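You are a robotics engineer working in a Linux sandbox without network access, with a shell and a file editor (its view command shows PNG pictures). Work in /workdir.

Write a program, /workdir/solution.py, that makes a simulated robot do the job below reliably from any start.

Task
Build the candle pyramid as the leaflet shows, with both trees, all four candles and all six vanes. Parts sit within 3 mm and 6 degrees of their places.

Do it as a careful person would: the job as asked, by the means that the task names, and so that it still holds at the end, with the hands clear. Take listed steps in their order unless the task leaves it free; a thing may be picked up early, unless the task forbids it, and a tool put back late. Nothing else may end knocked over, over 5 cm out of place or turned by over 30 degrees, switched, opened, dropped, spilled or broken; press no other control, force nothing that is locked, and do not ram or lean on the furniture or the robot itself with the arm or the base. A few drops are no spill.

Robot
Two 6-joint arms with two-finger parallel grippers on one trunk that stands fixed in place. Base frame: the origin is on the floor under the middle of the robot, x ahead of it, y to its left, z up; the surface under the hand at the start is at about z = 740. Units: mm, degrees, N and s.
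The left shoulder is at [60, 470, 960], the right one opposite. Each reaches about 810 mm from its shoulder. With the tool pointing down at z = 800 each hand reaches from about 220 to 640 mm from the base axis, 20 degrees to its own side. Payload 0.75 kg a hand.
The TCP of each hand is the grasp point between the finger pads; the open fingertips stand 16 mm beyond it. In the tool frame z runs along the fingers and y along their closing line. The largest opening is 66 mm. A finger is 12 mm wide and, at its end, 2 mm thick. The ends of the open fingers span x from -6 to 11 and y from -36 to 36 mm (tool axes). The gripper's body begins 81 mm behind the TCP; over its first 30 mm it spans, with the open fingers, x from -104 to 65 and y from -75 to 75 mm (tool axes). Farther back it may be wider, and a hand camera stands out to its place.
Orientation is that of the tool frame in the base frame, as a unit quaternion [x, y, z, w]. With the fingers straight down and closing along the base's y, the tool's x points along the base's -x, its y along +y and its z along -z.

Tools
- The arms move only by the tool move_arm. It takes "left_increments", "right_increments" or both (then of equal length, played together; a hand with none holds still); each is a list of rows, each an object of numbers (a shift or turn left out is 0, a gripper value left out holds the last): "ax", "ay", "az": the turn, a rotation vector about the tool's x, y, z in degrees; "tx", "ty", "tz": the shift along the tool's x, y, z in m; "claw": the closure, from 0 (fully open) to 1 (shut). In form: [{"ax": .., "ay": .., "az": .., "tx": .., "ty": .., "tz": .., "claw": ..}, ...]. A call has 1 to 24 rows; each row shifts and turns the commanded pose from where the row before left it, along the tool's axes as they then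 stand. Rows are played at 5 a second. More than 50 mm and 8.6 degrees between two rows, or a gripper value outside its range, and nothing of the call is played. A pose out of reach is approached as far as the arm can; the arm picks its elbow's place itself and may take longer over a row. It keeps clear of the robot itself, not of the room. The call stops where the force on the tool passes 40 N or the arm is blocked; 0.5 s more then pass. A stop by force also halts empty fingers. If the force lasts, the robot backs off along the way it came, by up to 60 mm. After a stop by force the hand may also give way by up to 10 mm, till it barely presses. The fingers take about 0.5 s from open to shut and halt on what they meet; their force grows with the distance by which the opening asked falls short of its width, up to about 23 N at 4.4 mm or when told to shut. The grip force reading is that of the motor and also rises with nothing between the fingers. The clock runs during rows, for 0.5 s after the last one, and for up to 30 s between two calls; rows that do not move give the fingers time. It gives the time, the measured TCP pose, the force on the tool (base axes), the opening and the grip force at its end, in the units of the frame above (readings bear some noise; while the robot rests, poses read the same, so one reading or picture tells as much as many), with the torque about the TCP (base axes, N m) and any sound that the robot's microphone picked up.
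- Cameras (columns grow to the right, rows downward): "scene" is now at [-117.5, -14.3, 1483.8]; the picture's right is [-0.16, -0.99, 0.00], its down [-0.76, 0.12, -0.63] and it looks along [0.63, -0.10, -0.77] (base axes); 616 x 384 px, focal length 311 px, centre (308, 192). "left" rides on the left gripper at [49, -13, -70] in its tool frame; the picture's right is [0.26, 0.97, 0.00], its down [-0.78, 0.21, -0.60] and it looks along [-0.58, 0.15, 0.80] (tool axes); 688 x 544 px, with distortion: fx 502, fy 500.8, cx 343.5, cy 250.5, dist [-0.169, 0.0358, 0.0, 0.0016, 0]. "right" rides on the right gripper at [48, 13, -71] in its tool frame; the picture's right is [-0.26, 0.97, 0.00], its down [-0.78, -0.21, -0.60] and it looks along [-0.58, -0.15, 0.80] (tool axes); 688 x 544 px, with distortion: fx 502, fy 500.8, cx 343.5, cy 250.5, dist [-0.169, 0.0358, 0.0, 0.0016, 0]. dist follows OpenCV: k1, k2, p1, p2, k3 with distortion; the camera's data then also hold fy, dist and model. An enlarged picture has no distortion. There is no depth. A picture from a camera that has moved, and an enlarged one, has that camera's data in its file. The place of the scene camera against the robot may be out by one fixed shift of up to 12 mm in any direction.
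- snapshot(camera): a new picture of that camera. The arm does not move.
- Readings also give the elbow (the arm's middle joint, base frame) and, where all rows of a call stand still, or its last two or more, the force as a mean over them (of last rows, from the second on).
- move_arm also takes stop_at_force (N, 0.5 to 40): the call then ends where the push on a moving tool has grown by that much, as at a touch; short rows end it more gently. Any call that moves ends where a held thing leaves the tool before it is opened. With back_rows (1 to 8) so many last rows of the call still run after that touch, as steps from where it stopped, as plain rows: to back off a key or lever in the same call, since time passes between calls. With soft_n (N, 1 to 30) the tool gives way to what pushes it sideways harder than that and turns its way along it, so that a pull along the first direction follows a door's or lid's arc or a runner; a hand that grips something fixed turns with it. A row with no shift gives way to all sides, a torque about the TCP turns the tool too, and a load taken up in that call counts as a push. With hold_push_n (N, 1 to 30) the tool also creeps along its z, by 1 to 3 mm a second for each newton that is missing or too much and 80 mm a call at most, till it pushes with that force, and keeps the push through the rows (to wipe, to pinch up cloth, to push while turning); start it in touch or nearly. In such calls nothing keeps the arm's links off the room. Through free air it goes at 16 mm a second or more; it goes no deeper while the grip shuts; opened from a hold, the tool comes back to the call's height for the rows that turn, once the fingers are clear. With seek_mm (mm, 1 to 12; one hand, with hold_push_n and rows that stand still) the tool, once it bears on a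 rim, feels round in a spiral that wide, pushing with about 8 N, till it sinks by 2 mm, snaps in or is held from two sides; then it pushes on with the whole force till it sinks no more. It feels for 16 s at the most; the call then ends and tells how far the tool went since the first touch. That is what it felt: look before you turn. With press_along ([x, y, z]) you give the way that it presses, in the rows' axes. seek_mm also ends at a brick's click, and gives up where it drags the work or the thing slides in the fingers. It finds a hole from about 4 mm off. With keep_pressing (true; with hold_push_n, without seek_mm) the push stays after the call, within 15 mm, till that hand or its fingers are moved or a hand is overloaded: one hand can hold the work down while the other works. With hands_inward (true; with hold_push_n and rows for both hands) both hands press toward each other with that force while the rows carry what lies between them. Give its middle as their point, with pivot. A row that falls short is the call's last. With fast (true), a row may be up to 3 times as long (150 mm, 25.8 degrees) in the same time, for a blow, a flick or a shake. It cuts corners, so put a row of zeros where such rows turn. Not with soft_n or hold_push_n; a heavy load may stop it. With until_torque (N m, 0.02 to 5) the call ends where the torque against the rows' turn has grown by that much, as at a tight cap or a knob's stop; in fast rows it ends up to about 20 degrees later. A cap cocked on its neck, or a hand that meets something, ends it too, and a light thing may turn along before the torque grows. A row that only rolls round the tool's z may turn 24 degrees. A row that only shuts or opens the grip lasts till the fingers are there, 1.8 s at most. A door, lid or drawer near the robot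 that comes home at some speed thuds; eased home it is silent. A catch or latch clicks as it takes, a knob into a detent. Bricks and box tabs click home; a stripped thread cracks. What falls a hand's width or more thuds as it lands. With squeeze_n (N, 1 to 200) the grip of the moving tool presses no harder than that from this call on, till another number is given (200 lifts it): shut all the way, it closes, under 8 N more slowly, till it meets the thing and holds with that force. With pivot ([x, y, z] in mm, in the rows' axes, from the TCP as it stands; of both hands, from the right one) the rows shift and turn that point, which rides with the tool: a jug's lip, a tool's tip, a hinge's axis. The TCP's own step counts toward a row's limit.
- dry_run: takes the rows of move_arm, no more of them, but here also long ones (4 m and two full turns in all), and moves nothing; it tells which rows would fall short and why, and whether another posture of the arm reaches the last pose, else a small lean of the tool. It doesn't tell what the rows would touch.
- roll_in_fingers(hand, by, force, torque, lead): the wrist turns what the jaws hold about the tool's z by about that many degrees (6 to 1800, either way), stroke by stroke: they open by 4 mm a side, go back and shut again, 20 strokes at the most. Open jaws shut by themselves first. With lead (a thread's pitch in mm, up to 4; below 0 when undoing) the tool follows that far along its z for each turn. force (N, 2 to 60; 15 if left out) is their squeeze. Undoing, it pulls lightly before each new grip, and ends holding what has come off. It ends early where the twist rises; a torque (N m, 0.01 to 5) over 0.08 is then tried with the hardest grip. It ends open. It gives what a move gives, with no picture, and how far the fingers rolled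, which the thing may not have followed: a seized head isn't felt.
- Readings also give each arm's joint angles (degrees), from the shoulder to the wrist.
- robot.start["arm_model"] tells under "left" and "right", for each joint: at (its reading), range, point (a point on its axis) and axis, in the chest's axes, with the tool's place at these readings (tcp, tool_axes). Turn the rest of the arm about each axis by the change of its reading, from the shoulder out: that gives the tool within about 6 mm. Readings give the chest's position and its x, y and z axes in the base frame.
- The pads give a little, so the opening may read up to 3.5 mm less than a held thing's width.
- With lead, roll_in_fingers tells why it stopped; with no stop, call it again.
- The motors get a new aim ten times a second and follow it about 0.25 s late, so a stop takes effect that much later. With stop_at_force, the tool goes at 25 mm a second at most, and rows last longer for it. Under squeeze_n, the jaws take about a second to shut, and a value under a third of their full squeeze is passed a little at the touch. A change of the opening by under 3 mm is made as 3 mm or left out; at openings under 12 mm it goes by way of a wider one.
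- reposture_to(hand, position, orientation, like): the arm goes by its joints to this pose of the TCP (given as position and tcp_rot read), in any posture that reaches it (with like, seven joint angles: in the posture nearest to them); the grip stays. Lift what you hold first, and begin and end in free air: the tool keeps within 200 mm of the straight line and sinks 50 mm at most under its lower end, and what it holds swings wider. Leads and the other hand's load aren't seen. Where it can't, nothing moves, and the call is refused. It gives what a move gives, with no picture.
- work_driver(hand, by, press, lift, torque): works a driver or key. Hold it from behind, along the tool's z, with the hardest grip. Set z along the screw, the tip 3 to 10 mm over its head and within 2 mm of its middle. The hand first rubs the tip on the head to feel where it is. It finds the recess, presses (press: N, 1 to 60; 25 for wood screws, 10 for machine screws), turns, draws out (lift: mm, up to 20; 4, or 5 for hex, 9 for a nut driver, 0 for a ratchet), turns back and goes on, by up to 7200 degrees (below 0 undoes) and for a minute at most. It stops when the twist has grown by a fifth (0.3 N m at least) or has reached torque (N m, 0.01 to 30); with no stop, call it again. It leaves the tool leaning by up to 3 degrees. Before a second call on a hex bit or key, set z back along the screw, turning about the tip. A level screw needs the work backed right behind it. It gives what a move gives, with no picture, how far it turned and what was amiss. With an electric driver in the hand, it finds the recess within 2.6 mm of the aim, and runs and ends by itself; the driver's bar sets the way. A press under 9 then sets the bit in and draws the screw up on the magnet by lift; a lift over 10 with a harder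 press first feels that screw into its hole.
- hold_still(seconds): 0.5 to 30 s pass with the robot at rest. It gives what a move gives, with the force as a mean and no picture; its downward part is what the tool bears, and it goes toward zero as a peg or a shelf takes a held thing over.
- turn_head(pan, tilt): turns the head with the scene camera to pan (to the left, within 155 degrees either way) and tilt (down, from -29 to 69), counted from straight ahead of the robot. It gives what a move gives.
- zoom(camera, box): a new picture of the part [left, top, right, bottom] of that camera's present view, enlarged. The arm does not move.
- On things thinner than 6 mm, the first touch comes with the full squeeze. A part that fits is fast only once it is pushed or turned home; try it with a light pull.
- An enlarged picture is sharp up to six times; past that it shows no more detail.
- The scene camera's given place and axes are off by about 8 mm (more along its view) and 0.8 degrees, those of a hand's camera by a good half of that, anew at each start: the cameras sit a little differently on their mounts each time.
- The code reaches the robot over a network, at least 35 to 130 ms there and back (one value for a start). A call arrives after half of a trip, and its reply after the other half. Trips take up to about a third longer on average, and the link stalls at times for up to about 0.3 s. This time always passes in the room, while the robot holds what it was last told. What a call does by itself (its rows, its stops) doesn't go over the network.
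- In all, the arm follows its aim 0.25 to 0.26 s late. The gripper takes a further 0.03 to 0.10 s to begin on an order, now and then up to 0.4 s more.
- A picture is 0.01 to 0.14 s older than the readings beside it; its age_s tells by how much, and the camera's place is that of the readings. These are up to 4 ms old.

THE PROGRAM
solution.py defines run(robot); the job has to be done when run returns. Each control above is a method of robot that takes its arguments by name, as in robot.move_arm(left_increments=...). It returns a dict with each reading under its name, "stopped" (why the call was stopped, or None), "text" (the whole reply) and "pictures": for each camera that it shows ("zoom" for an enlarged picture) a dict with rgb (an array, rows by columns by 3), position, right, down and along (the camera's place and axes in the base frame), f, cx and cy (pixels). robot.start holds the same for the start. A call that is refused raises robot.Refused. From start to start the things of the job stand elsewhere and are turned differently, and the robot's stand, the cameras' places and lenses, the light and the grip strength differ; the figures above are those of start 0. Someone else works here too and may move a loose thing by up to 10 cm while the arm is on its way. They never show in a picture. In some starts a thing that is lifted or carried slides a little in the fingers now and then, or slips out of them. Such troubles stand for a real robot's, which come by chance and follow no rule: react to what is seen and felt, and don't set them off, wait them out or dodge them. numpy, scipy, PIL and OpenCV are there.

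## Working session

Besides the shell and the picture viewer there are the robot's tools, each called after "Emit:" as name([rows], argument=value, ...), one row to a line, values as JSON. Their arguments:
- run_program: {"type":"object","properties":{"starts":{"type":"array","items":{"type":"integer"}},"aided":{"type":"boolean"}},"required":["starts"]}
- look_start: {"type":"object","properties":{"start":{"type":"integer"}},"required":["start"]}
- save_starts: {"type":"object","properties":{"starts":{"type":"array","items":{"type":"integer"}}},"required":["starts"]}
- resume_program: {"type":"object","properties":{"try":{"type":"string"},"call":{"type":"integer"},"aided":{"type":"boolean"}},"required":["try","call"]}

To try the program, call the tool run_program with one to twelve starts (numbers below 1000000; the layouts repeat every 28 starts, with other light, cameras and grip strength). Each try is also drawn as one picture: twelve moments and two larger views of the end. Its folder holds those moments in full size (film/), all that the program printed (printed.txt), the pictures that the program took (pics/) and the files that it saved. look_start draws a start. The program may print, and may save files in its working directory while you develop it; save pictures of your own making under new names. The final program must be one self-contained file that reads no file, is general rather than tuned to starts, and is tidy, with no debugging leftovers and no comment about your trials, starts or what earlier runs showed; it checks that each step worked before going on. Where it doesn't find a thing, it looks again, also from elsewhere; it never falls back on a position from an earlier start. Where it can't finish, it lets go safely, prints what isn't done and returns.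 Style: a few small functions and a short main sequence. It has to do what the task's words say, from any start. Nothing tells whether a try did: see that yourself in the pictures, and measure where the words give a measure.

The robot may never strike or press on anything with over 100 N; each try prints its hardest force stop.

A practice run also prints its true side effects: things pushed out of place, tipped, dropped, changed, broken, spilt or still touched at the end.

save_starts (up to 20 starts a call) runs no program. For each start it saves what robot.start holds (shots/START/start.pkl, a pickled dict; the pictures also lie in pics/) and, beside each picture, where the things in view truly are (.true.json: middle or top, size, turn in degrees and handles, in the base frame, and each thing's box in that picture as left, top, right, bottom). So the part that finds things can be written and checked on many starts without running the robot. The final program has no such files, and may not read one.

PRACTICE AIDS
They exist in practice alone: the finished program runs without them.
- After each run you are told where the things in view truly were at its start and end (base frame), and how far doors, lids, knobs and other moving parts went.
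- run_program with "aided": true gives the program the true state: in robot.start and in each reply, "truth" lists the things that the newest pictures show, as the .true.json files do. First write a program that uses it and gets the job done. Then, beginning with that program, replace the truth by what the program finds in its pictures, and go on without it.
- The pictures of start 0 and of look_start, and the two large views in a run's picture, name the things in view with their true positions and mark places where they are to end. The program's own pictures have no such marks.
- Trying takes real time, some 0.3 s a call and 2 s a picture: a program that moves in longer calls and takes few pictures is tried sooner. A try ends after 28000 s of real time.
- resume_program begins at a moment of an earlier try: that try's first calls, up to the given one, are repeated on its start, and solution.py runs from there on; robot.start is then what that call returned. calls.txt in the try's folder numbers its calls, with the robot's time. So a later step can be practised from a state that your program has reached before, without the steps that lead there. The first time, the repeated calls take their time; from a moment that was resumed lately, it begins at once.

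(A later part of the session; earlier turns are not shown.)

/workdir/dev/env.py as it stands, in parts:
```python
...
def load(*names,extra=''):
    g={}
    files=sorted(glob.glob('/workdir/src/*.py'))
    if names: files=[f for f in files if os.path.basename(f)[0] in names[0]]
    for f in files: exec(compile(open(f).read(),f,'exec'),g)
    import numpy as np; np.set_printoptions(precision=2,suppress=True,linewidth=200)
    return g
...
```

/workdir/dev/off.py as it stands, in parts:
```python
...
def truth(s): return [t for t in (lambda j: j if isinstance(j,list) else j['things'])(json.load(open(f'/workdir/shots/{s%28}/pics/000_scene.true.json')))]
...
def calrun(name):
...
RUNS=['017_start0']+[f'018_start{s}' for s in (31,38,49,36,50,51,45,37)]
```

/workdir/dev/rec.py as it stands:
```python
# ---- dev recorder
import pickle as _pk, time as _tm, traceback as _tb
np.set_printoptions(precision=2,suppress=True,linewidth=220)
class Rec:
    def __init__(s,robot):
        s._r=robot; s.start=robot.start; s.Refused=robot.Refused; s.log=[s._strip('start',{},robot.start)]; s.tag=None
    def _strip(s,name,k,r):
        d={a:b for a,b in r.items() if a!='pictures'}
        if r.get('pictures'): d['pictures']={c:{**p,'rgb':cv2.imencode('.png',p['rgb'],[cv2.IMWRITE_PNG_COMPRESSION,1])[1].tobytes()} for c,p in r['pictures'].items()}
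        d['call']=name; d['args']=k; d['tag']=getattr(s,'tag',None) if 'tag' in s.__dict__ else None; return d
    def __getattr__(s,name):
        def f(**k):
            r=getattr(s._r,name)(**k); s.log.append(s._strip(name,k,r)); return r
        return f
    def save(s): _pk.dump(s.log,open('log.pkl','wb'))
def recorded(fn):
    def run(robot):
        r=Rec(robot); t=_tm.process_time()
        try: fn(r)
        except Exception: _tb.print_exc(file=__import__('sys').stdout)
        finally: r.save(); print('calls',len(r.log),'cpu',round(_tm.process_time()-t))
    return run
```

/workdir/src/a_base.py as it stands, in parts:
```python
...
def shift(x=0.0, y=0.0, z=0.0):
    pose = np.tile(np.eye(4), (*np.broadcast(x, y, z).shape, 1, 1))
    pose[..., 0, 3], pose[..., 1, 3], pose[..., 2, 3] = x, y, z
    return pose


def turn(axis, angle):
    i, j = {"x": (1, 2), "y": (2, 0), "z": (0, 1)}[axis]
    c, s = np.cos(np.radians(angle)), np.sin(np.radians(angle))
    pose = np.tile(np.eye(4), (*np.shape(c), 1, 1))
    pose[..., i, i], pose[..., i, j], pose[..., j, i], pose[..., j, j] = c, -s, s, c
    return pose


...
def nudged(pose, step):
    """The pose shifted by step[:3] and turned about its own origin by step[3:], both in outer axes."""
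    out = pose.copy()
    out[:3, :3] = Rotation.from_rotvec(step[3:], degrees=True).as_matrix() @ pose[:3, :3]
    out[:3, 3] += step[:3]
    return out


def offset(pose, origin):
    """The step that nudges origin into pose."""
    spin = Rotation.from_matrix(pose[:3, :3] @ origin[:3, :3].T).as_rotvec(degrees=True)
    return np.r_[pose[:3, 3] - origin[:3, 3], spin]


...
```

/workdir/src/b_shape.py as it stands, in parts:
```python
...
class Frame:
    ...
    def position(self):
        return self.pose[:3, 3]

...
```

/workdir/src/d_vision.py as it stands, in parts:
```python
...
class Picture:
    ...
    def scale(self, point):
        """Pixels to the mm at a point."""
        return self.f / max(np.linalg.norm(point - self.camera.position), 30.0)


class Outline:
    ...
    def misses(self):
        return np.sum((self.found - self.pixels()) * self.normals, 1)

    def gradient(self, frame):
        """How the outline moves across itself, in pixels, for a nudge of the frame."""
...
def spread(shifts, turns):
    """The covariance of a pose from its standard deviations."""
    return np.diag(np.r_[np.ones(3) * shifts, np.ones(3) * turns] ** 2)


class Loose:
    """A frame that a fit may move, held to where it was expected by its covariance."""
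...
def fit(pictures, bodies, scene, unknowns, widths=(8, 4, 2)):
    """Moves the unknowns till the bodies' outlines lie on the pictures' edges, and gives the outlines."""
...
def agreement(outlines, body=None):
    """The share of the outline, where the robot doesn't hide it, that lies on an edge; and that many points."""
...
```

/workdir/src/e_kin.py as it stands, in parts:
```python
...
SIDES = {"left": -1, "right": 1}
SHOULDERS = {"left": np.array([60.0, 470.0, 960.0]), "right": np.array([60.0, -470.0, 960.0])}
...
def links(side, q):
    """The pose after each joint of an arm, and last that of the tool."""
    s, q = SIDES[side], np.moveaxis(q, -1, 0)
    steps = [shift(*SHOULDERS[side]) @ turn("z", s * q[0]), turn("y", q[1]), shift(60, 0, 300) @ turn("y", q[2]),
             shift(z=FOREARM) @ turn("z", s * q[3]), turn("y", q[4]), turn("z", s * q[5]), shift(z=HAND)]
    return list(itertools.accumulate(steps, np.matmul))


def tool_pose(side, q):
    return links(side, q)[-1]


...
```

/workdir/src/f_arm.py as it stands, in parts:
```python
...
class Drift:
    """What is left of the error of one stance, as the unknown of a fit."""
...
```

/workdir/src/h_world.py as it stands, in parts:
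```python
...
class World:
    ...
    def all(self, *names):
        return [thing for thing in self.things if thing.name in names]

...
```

```bash
cd /workdir/dev && cat > c7.py <<'E'
from off import *
import c6
from scipy.optimize import least_squares
def gather(name):
    w,sv,pics=calrun(name); lm=w.all("base","rack","candle","post","shaft"); T=truth(int(name.split('start')[1])); c=np.mean([x['centre'] for x in T if x['name']=='slim candle'],0)
    good=[]
    for p in pics:
        st=p.camera.parent; d=Drift(st,spread(8,2)); ag=agreement(fit([p],lm,w.things,[d],(12,8,4,2)))
        if ag[0]>.5 and ag[1]>130: good.append(p)
    D=[Drift(p.camera.parent,spread(20,4)) for p in good]
    o=fit(good+[sv],lm,w.things,D+[Loose(w.head,spread(10,1)),Loose(w.things[2],spread([3,3,1.5],[.05,.05,1]))],(4,3,2))
    g=np.r_[(w.things[0].position[:2]-T[0]['centre'][:2]+w.things[2].position[:2]-c[:2])/2,w.things[0].position[2]-740]; out=[]
    for p in good:
        H=np.zeros((6,6))
        for x in o:
            if x.picture is p:
                J=x.gradient(p.camera); blur=np.hypot(.5,.12*p.scale(x.body.centre)); W=x.weight/(1+(x.misses()/.7)**2)**2/(blur**2*(2+x.weight.sum()/30)); H+=J.T@(W[:,None]*J)
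        st=p.camera.parent; out.append((st.arm.side,st.joints,shift(*-g)@p.camera.pose,H,st.arm.mount0))
    return out
if not os.path.exists('c7.pkl'): pickle.dump({n:gather(n) for n in RUNS},open('c7.pkl','wb'))
G=pickle.load(open('c7.pkl','rb'))
def model(side,q,x,m0):
    P=links(side,q); dq=x[:6].copy()
    r=lambda k:np.hypot(*(P[-1][:2,3]-P[k][:2,3]))/500
    dq[1]+=x[18]*r(0); dq[2]+=x[19]*r(2); dq[4]+=x[20]*r(3)
    B=nudged(shift(*SHOULDERS[side]),x[12:18])@shift(*-SHOULDERS[side])
    return B@tool_pose(side,q+dq)@nudged(m0,x[6:12])
for label,ex in (('plain',[0]*9),('xyz',[5,5,5,0,0,0,0,0,0]),('xyz+tilt',[5,5,5,.5,.5,0,0,0,0]),('xyz+sag',[5,5,5,0,0,0,.5,.5,.5])):
    sd=np.r_[[2.5]*6,[3.5]*3,[.5]*3,np.array(ex)+1e-4]; print(label); chi=[]
    for n in RUNS:
        line=''
        for side in SIDES:
            D=[d for d in G[n] if d[0]==side]; Ls=[np.linalg.cholesky(np.linalg.inv(np.linalg.inv(d[3]+1e-6*np.eye(6))+spread(.15,.035))).T for d in D]
            f=lambda y:np.concatenate([L@offset(d[2],model(side,d[1],y*sd,d[4])) for d,L in zip(D,Ls)]+[y])
            r=least_squares(f,np.zeros(21)); x=r.x*sd; chi.append(2*r.cost/(6*len(D))); line+=f' {len(D)} {x[12:][np.array(ex)>0].round(1)} mount {x[6:9].round(1)}'
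        if label=='xyz': print(n[4:],line)
    print('  chi',np.round(chi,1),np.mean(chi).round(2))
E
python c7.py
```

```text
plain
  chi [ 2.7 10.1  4.   4.6  3.4  4.2  7.2  3.4  1.7  8.6  0.8  2.2  1.3  3.  16.  34.5  2.   4.2] 6.33
xyz
start0  8 [ 3.5 -1.1  0.7] mount [-1.2  3.8 -7.8] 8 [ 3.3 -1.1  4.1] mount [-3.2  2.4 -4.2]
start31  5 [-3.8  2.1  0.4] mount [-2.1  2.1 -2.6] 7 [-3.6  0.4 -0.2] mount [ 5.   2.4 -2.8]
start38  10 [-0.2  0.9 -1.9] mount [ 2.8 -3.9 -1.9] 8 [-1.3 -0.9 -1.9] mount [ 2.9 -2.5 -4.2]
start49  10 [ 1.4  5.6 -0.3] mount [ 2.9  1.5 -7.1] 11 [ 0.3  1.7 -1.1] mount [ 3.2  2.4 -3.2]
start36  8 [2.8 1.4 0.3] mount [ 4.8  1.4 -7.3] 10 [ 3.5 -1.4  1.2] mount [-2.7  3.1 -3.8]
start50  7 [-0.5  1.   1.2] mount [ 2.9  1.8 -1.2] 9 [ 0.6 -0.9  0.1] mount [-0.2  4.4 -4.2]
start51  4 [-2.9  0.2  0.1] mount [ 0.2 -0.2  0.8] 7 [-2.7 -1.2  1.3] mount [-7.2 -3.7  2.2]
start45  7 [-6.3  1.7 -5.7] mount [-1.5 -2.  -1. ] 12 [-7.2 -6.1 -3.4] mount [-8.3 -5.   7.8]
start37  7 [1.3 1.3 0.1] mount [-8.2  0.5 -0.1] 7 [ 1.2 -3.8  0.9] mount [ 5.  -4.6 -5.1]
  chi [0.7 2.  1.4 1.8 2.6 1.9 2.5 2.2 0.9 2.2 0.7 1.9 0.8 1.2 0.9 3.5 1.7 1.3] 1.66
xyz+tilt
  chi [0.6 1.4 0.5 1.7 1.2 1.1 1.  1.7 0.7 1.3 0.7 1.1 0.5 0.9 0.6 2.8 0.7 0.9] 1.07
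xyz+sag
  chi [0.6 1.8 1.4 1.6 2.2 1.7 2.3 1.9 0.8 2.  0.6 1.8 0.7 1.1 0.8 3.4 1.6 1.3] 1.53
```

```bash
cd /workdir/dev && cat > c8.py <<'E'
from off import *
from scipy.optimize import least_squares
G=pickle.load(open('c7.pkl','rb'))
def model(side,q,x,m0):
    s=SIDES[side]; q=q+x[:6]; P=links(side,q); r=lambda k:np.hypot(*(P[-1][:2,3]-P[k][:2,3]))/500
    q=q+[0,x[18]*r(0),x[19]*r(2),0,x[20]*r(3),0]+x[24:30]*(q-[30,25,90,0,60,0])/100
    B=nudged(shift(*SHOULDERS[side]),x[12:18])
    T=B@turn('z',s*q[0])@turn('y',q[1])@shift(60,x[23],300+x[21])@turn('y',q[2])@shift(z=300+x[22])@turn('z',s*q[3])@turn('y',q[4])@turn('z',s*q[5])@shift(z=200)
    return T@nudged(m0,x[6:12])
base=[5,5,5,.5,.5,0]
for label,ex in (('pose',base+[0]*12),('pose+links',base+[0,0,0,3,3,3]+[0]*6),('pose+sag',base+[.5,.5,.5]+[0]*9),('pose+scale',base+[0]*6+[.5]*6)):
    sd=np.r_[[2.5]*6,[3.5]*3,[.5]*3,np.array(ex)+1e-4]; chi=[]; X=[]
    for n in RUNS:
        line=''
        for side in SIDES:
            D=[d for d in G[n] if d[0]==side]; Ls=[np.linalg.cholesky(np.linalg.inv(np.linalg.inv(d[3]+1e-6*np.eye(6))+spread(.15,.035))).T for d in D]
            f=lambda y:np.concatenate([L@offset(d[2],model(side,d[1],y*sd,d[4])) for d,L in zip(D,Ls)]+[y])
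            r=least_squares(f,np.zeros(30)); x=r.x*sd; chi.append(2*r.cost/(6*len(D))); line+=f' {x[12:17].round(2)}'; X.append(x)
        if label=='pose': print(n[4:],line)
    m=np.r_[[0]*6,1,1,1,0,0,0,ex]>0; print(label,np.mean(chi).round(2),'mean',np.mean(X,0)[m],'sd',np.std(X,0)[m])
E
python c8.py
```

```text
start0  [ 3.79 -0.68  0.69  0.1  -0.1 ] [ 2.78 -1.36  3.28  0.11 -0.29]
start31  [-3.95  2.6  -1.78 -0.32 -0.5 ] [-3.47  0.36 -0.01 -0.09  0.15]
start38  [-0.08  1.1  -1.88 -0.27  0.34] [-1.66 -0.91 -3.59  0.08 -0.36]
start49  [ 1.32  6.39 -1.09 -0.43 -0.18] [ 0.14  1.42 -1.74  0.09 -0.27]
start36  [ 2.21  1.56  0.14 -0.19 -0.12] [ 3.02 -1.67  0.5   0.2  -0.21]
start50  [-0.46  1.15  0.92  0.01 -0.09] [ 0.07 -1.48 -0.35  0.16 -0.25]
start51  [-3.34 -0.55 -0.46 -0.34 -0.22] [-3.2  -1.35  0.83  0.12 -0.19]
start45  [-6.43  1.47 -5.5  -0.21 -0.02] [-7.81 -6.25 -3.71  0.24 -0.13]
start37  [ 0.3   1.77 -1.2  -0.28 -0.36] [ 0.73 -4.38  0.42  0.27 -0.2 ]
pose 1.07 mean [-0.18  0.22 -2.45 -0.89 -0.04 -0.81 -0.04 -0.17] sd [4.24 2.89 3.61 3.15 2.67 1.99 0.22 0.18]
pose+links 0.95 mean [-0.36  0.22 -1.75 -1.5   0.3  -0.6  -0.05 -0.17  0.74  0.33  0.08] sd [4.2  2.9  3.45 3.03 3.3  2.   0.23 0.19 0.62 0.67 0.54]
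pose+sag 0.99 mean [-0.11  0.21 -2.48 -0.8   0.01 -0.9  -0.04 -0.16  0.1  -0.    0.04] sd [4.28 2.88 3.61 3.14 2.69 2.04 0.23 0.19 0.14 0.15 0.2 ]
pose+scale 0.93 mean [-0.15  0.19 -2.41 -0.82  0.   -0.92 -0.04 -0.15  0.03  0.13  0.07  0.01  0.04  0.02] sd [4.21 2.89 3.44 3.09 2.81 2.32 0.2  0.19 0.13 0.16 0.11 0.05 0.09 0.03]
```

```bash
cd /workdir && ls && ls src dev && wc -l src/* && cat build.sh && cat src/a_base.py src/b_shape.py
```

```text
build.sh
dev
pics
runs
shots
solution.py
src
start0
dev:
c5.py
c6.py
c7.pkl
c7.py
c8.py
cal1.pkl
cal1.py
cal2.py
cal3.py
cal4.pkl
cal4.py
col1.py
dv.py
env.py
fit_base.py
head0.pkl
head18.pkl
head7.pkl
hull.pkl
hull.py
hull2.py
hull3.py
lf.py
lf2.py
lib0.py
mont.py
mos.py
off.py
ov.py
rec.py
s.py
se1.py
se2.py
sf.py
t1.py
t_arm.py
t_cal.py
v1.py
v2.py
v3.py
v4.py
vane.pkl
vane2.pkl

src:
a_base.py
b_shape.py
c_parts.py
d_vision.py
e_kin.py
f_arm.py
g_route.py
h_world.py
   85 src/a_base.py
  197 src/b_shape.py
   82 src/c_parts.py
  358 src/d_vision.py
   63 src/e_kin.py
  186 src/f_arm.py
   86 src/g_route.py
  170 src/h_world.py
 1227 total
#!/bin/bash
# build.sh MODS [tail.py] : dev build; "build.sh final" : the deliverable
cd /workdir
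if [ "$1" = final ]; then cat src/*.py > solution.py; else cat src/[$1]_*.py dev/rec.py $2 > solution.py; echo "run=recorded(run)" >> solution.py; fi
python -c "import ast;ast.parse(open('solution.py').read())" && wc -l solution.py
"""Builds the candle pyramid with two arms, guided by fitting models of the parts to camera pictures.

Lengths are in mm and angles in degrees. A pose is a 4 x 4 matrix in the robot's base frame.
"""
import itertools

import cv2
import numpy as np
from scipy.linalg import block_diag
from scipy.spatial import ConvexHull, cKDTree
from scipy.spatial.transform import Rotation

TABLE = 740.0
UP = np.array([0.0, 0.0, 1.0])


class Trouble(Exception):
    """A step did not go as planned."""


# ---------------------------------------------------------------- poses

def unit(v):
    return v / np.maximum(np.linalg.norm(v, axis=-1, keepdims=True), 1e-12)


def shift(x=0.0, y=0.0, z=0.0):
    pose = np.tile(np.eye(4), (*np.broadcast(x, y, z).shape, 1, 1))
    pose[..., 0, 3], pose[..., 1, 3], pose[..., 2, 3] = x, y, z
    return pose


def turn(axis, angle):
    i, j = {"x": (1, 2), "y": (2, 0), "z": (0, 1)}[axis]
    c, s = np.cos(np.radians(angle)), np.sin(np.radians(angle))
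    pose = np.tile(np.eye(4), (*np.shape(c), 1, 1))
    pose[..., i, i], pose[..., i, j], pose[..., j, i], pose[..., j, j] = c, -s, s, c
    return pose


def chain(*choices):
    """Every product of one pose out of each choice, as a stack."""
    poses = np.eye(4)[None]
    for choice in choices:
        poses = (poses[:, None] @ np.reshape(choice, (-1, 4, 4))).reshape(-1, 4, 4)
    return poses


def inverse(pose):
    out = pose.copy()
    out[..., :3, :3] = np.swapaxes(pose[..., :3, :3], -1, -2)
    out[..., :3, 3:] = -out[..., :3, :3] @ pose[..., :3, 3:]
    return out


def carry(pose, points):
    """Points taken along by a pose, or by each of a stack of poses."""
    place = pose[:3, 3] if pose.ndim == 2 else pose[..., None, :3, 3]
    return np.asarray(points, float) @ np.swapaxes(pose[..., :3, :3], -1, -2) + place


def nudged(pose, step):
    """The pose shifted by step[:3] and turned about its own origin by step[3:], both in outer axes."""
    out = pose.copy()
    out[:3, :3] = Rotation.from_rotvec(step[3:], degrees=True).as_matrix() @ pose[:3, :3]
    out[:3, 3] += step[:3]
    return out


def offset(pose, origin):
    """The step that nudges origin into pose."""
    spin = Rotation.from_matrix(pose[:3, :3] @ origin[:3, :3].T).as_rotvec(degrees=True)
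    return np.r_[pose[:3, 3] - origin[:3, 3], spin]


def angle_between(a, b):
    return np.degrees(np.arccos(np.clip(np.sum(unit(a) * unit(b), axis=-1), -1, 1)))


def heading(v):
    return np.degrees(np.arctan2(v[1], v[0]))


def wrapped(angle, period=360.0):
    return (angle + period / 2) % period - period / 2


# ---------------------------------------------------------------- solids

MATERIALS = "table board base pale wood white red green brass wall robot".split()
FLOOR, BOARD, BASE, PALE, WOOD, WHITE, RED, GREEN, BRASS, WALL, ROBOT = range(len(MATERIALS))


class Lathe:
    """A solid of revolution; its profile of (radius, height) runs from the foot outward and up."""

    def __init__(self, material, profile, at=(0.0, 0.0)):
        self.material, self.at = material, np.array([*at, 0.0])
        self.profile = np.array(profile, float)
        self.low, self.high = self.profile[:-1], self.profile[1:]
        self.normals = unit(self.high - self.low)[:, ::-1] * [1, -1]
        ring = np.radians(np.arange(0, 360, 15))
        self.corners = np.vstack([self.place(np.tile(p, (len(ring), 1)), ring) for p in self.profile])

    def place(self, profile, angle):
        return np.c_[profile[:, 0] * np.cos(angle), profile[:, 0] * np.sin(angle), profile[:, 1]] + self.at

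    def hit(self, eye, rays):
        """How far each ray goes before it meets the solid."""
        eye = eye - self.at
        (r0, z0), (r1, z1) = self.low.T, self.high.T
        flat = np.abs(z1 - z0) < 1e-6
        slope = (r1 - r0) / np.where(flat, np.inf, z1 - z0)
        dx, dy, dz = rays.T[:, :, None]
        r = r0 + slope * (eye[2] - z0)
        a = dx * dx + dy * dy - (slope * dz) ** 2
        b = dx * eye[0] + dy * eye[1] - r * slope * dz
        with np.errstate(all="ignore"):
            root = np.sqrt(b * b - a * (eye[0] ** 2 + eye[1] ** 2 - r * r))
            side = np.stack([(-b - root) / a, (-b + root) / a])
            on_side = ~flat & ((eye[2] + side * dz - z0) * (eye[2] + side * dz - z1) <= 0) & (side > 0)
            face = (z0 - eye[2]) / dz
            reach = np.hypot(eye[0] + face * dx, eye[1] + face * dy)
            on_face = flat & ((reach - r0) * (reach - r1) <= 0) & (face > 0)
        return np.minimum(np.where(on_side, side, np.inf).min((0, 2)), np.where(on_face, face, np.inf).min(1))

    def distance(self, points):
        """How far points lie outside of the solid; below zero inside."""
        points = points - self.at
        from_low = np.c_[np.hypot(points[:, 0], points[:, 1]), points[:, 2]][:, None] - self.low
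        span = self.high - self.low
        share = np.clip(np.sum(from_low * span, 2) / np.sum(span * span, 1), 0, 1)
        with np.errstate(all="ignore"):
            level = from_low[..., 1] / span[:, 1]
            walls = np.sum((level >= 0) & (level < 1) & (level * span[:, 0] > from_low[..., 0]), 1)
        return np.linalg.norm(from_low - share[..., None] * span, axis=2).min(1) * np.where(walls % 2, -1, 1)

    def edges(self, eye, spacing):
        """Points on the outline seen from eye, with their tangents and outward normals."""
        eye, found = eye - self.at, []
        away, towards = max(np.hypot(*eye[:2]), 1e-6), np.arctan2(eye[1], eye[0])

        def add(profile, angle, along, normal):
            c, s, one = np.cos(angle), np.sin(angle), np.ones(len(angle))
            tangent = np.c_[-s, c, 0 * c] if along is None else np.c_[along[0] * c, along[0] * s, along[1] * one]
            found.append(np.c_[self.place(profile, angle), tangent, normal[0] * c, normal[0] * s, normal[1] * one])

        for low, high, normal in zip(self.low, self.high, self.normals):
            count = int(np.linalg.norm(high - low) / spacing + 0.6)
            grazing = (normal @ low - normal[1] * eye[2]) / (normal[0] * away) if abs(normal[0]) > 1e-6 else 2
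            if count and abs(grazing) < 1:
                line = low + np.outer((np.arange(count) + 0.5) / count, high - low)
                for side in (-1, 1):
                    add(line, np.full(count, towards + side * np.arccos(grazing)), unit(high - low), normal)
        before, after = self.normals[[0, *range(len(self.low))]], self.normals[[*range(len(self.low)), -1]]
        before[0], after[-1] = (0, -1), (0, 1)
        for point, one, two in zip(self.profile, before, after):
            if point[0] > 0.3 and one[0] * two[1] - one[1] * two[0] > 0.05:
                count = max(8, int(2 * np.pi * point[0] / spacing))
                angle = towards + (np.arange(count) + 0.5) * 2 * np.pi / count
                sight = np.c_[away * np.cos(angle - towards) - point[0], np.full(count, eye[2] - point[1])]
                angle = angle[(sight @ one) * (sight @ two) < 0]
                add(np.tile(point, (len(angle), 1)), angle, None, unit(one + two))
        return np.vstack(found) if found else np.zeros((0, 9))


class Block:
    """The convex solid around some points."""

    def __init__(self, material, points):
        hull = ConvexHull(points)
        self.material, self.corners = material, hull.points[hull.vertices]
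        self.planes = np.unique(hull.equations.round(5), axis=0)
        ridges = []
        for i, (corners, others) in enumerate(zip(hull.simplices, hull.neighbors)):
            for k, j in enumerate(others):
                one, two = hull.equations[i, :3], hull.equations[j, :3]
                if i < j and one @ two < 0.9999:
                    ridges.append([*hull.points[np.delete(corners, k)], one, two])
        self.ridges = np.array(ridges)

    def hit(self, eye, rays):
        rate = rays @ self.planes[:, :3].T
        with np.errstate(all="ignore"):
            cross = -(self.planes[:, :3] @ eye + self.planes[:, 3]) / rate
        enter, leave = np.where(rate < 0, cross, -np.inf).max(1), np.where(rate >= 0, cross, np.inf).min(1)
        return np.where((enter < leave) & (enter > 0), enter, np.inf)

    def distance(self, points):
        beyond = np.maximum(self.corners.min(0) - points, points - self.corners.max(0))
        depth = (points @ self.planes[:, :3].T + self.planes[:, 3]).max(1)
        return np.where(depth > 0, np.maximum(depth, np.linalg.norm(np.maximum(beyond, 0), axis=1)), depth)

    def edges(self, eye, spacing):
        start, end, one, two = self.ridges.transpose(1, 0, 2)
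        outline = np.sum(one * (eye - start), 1) * np.sum(two * (eye - start), 1) < 0
        counts = (np.linalg.norm(end - start, axis=1) / spacing + 0.6).astype(int) * outline
        ridge = np.repeat(np.arange(len(counts)), counts)
        share = (np.arange(len(ridge)) - np.repeat(np.cumsum(counts) - counts, counts) + 0.5) / counts[ridge]
        span = (end - start)[ridge]
        return np.c_[start[ridge] + share[:, None] * span, unit(span), unit(one + two)[ridge]]


def box(material, xs, ys, zs, pose=np.eye(4)):
    return Block(material, carry(pose, list(itertools.product(xs, ys, zs))))


class Frame:
    """Something with a pose, which may ride on another frame."""

    def __init__(self, pose, parent=None):
        self.local, self.parent = pose, parent

    @property
    def pose(self):
        return self.local if self.parent is None else self.parent.pose @ self.local

    @pose.setter
    def pose(self, pose):
        self.local = pose if self.parent is None else inverse(self.parent.pose) @ pose

    @property
    def position(self):
        return self.pose[:3, 3]

    def ride_on(self, parent):
        pose, self.parent = self.pose, parent
        self.pose = pose

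    def rides_on(self, frame):
        return frame is self or (self.parent is not None and self.parent.rides_on(frame))


class Body(Frame):
    """A frame with a shape."""

    def __init__(self, name, solids, pose, parent=None):
        super().__init__(pose, parent)
        self.name, self.solids = name, solids
        self.corners = np.vstack([solid.corners for solid in solids])
        self.middle = (self.corners.min(0) + self.corners.max(0)) / 2
        self.radius = np.linalg.norm(self.corners - self.middle, axis=1).max() + 1

    @property
    def centre(self):
        return carry(self.pose, self.middle)

    def distance(self, points, limit):
        """How far points lie from the body, where that is under the limit."""
        found = np.full(len(points), np.inf)
        near = np.flatnonzero(np.sum((points - self.centre) ** 2, 1) < (self.radius + limit) ** 2)
        points = carry(inverse(self.pose), points[near])
        for solid in self.solids if len(near) else ():
            close = np.all((points > solid.corners.min(0) - limit) & (points < solid.corners.max(0) + limit), 1)
            found[near[close]] = np.minimum(found[near[close]], solid.distance(points[close]))
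        return found


def gaps(bodies, centres, radii, limit=15.0):
    """For each set of balls, the room between it and the bodies or the table, up to the limit."""
    points, reach = centres.reshape(-1, 3), limit + np.max(radii)
    room = points[:, 2] - TABLE
    for body in bodies:
        room = np.minimum(room, body.distance(points, reach))
    return np.minimum((room.reshape(centres.shape[:-1]) - radii).min(-1), limit)


def cast(bodies, eye, rays):
    """What unit rays meet first: the distance, the material and the solid's number (100 a body)."""
    with np.errstate(all="ignore"):
        depth = np.where(rays[:, 2] < 0, (TABLE - eye[2]) / rays[:, 2], 1e5)
    material, number = np.full(len(rays), FLOOR), np.full(len(rays), -1)
    for i, body in enumerate(bodies):
        back = inverse(body.pose)
        origin, turned = carry(back, eye), rays @ back[:3, :3].T
        towards = body.middle - origin
        near = np.flatnonzero(towards @ towards - np.maximum(turned @ towards, 0) ** 2 < body.radius ** 2)
        for k, solid in enumerate(body.solids if len(near) else ()):
            reach = solid.hit(origin, turned[near])
            first = reach < depth[near]
            depth[near[first]], material[near[first]], number[near[first]] = reach[first], solid.material, 100 * i + k
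    return depth, material, number
```

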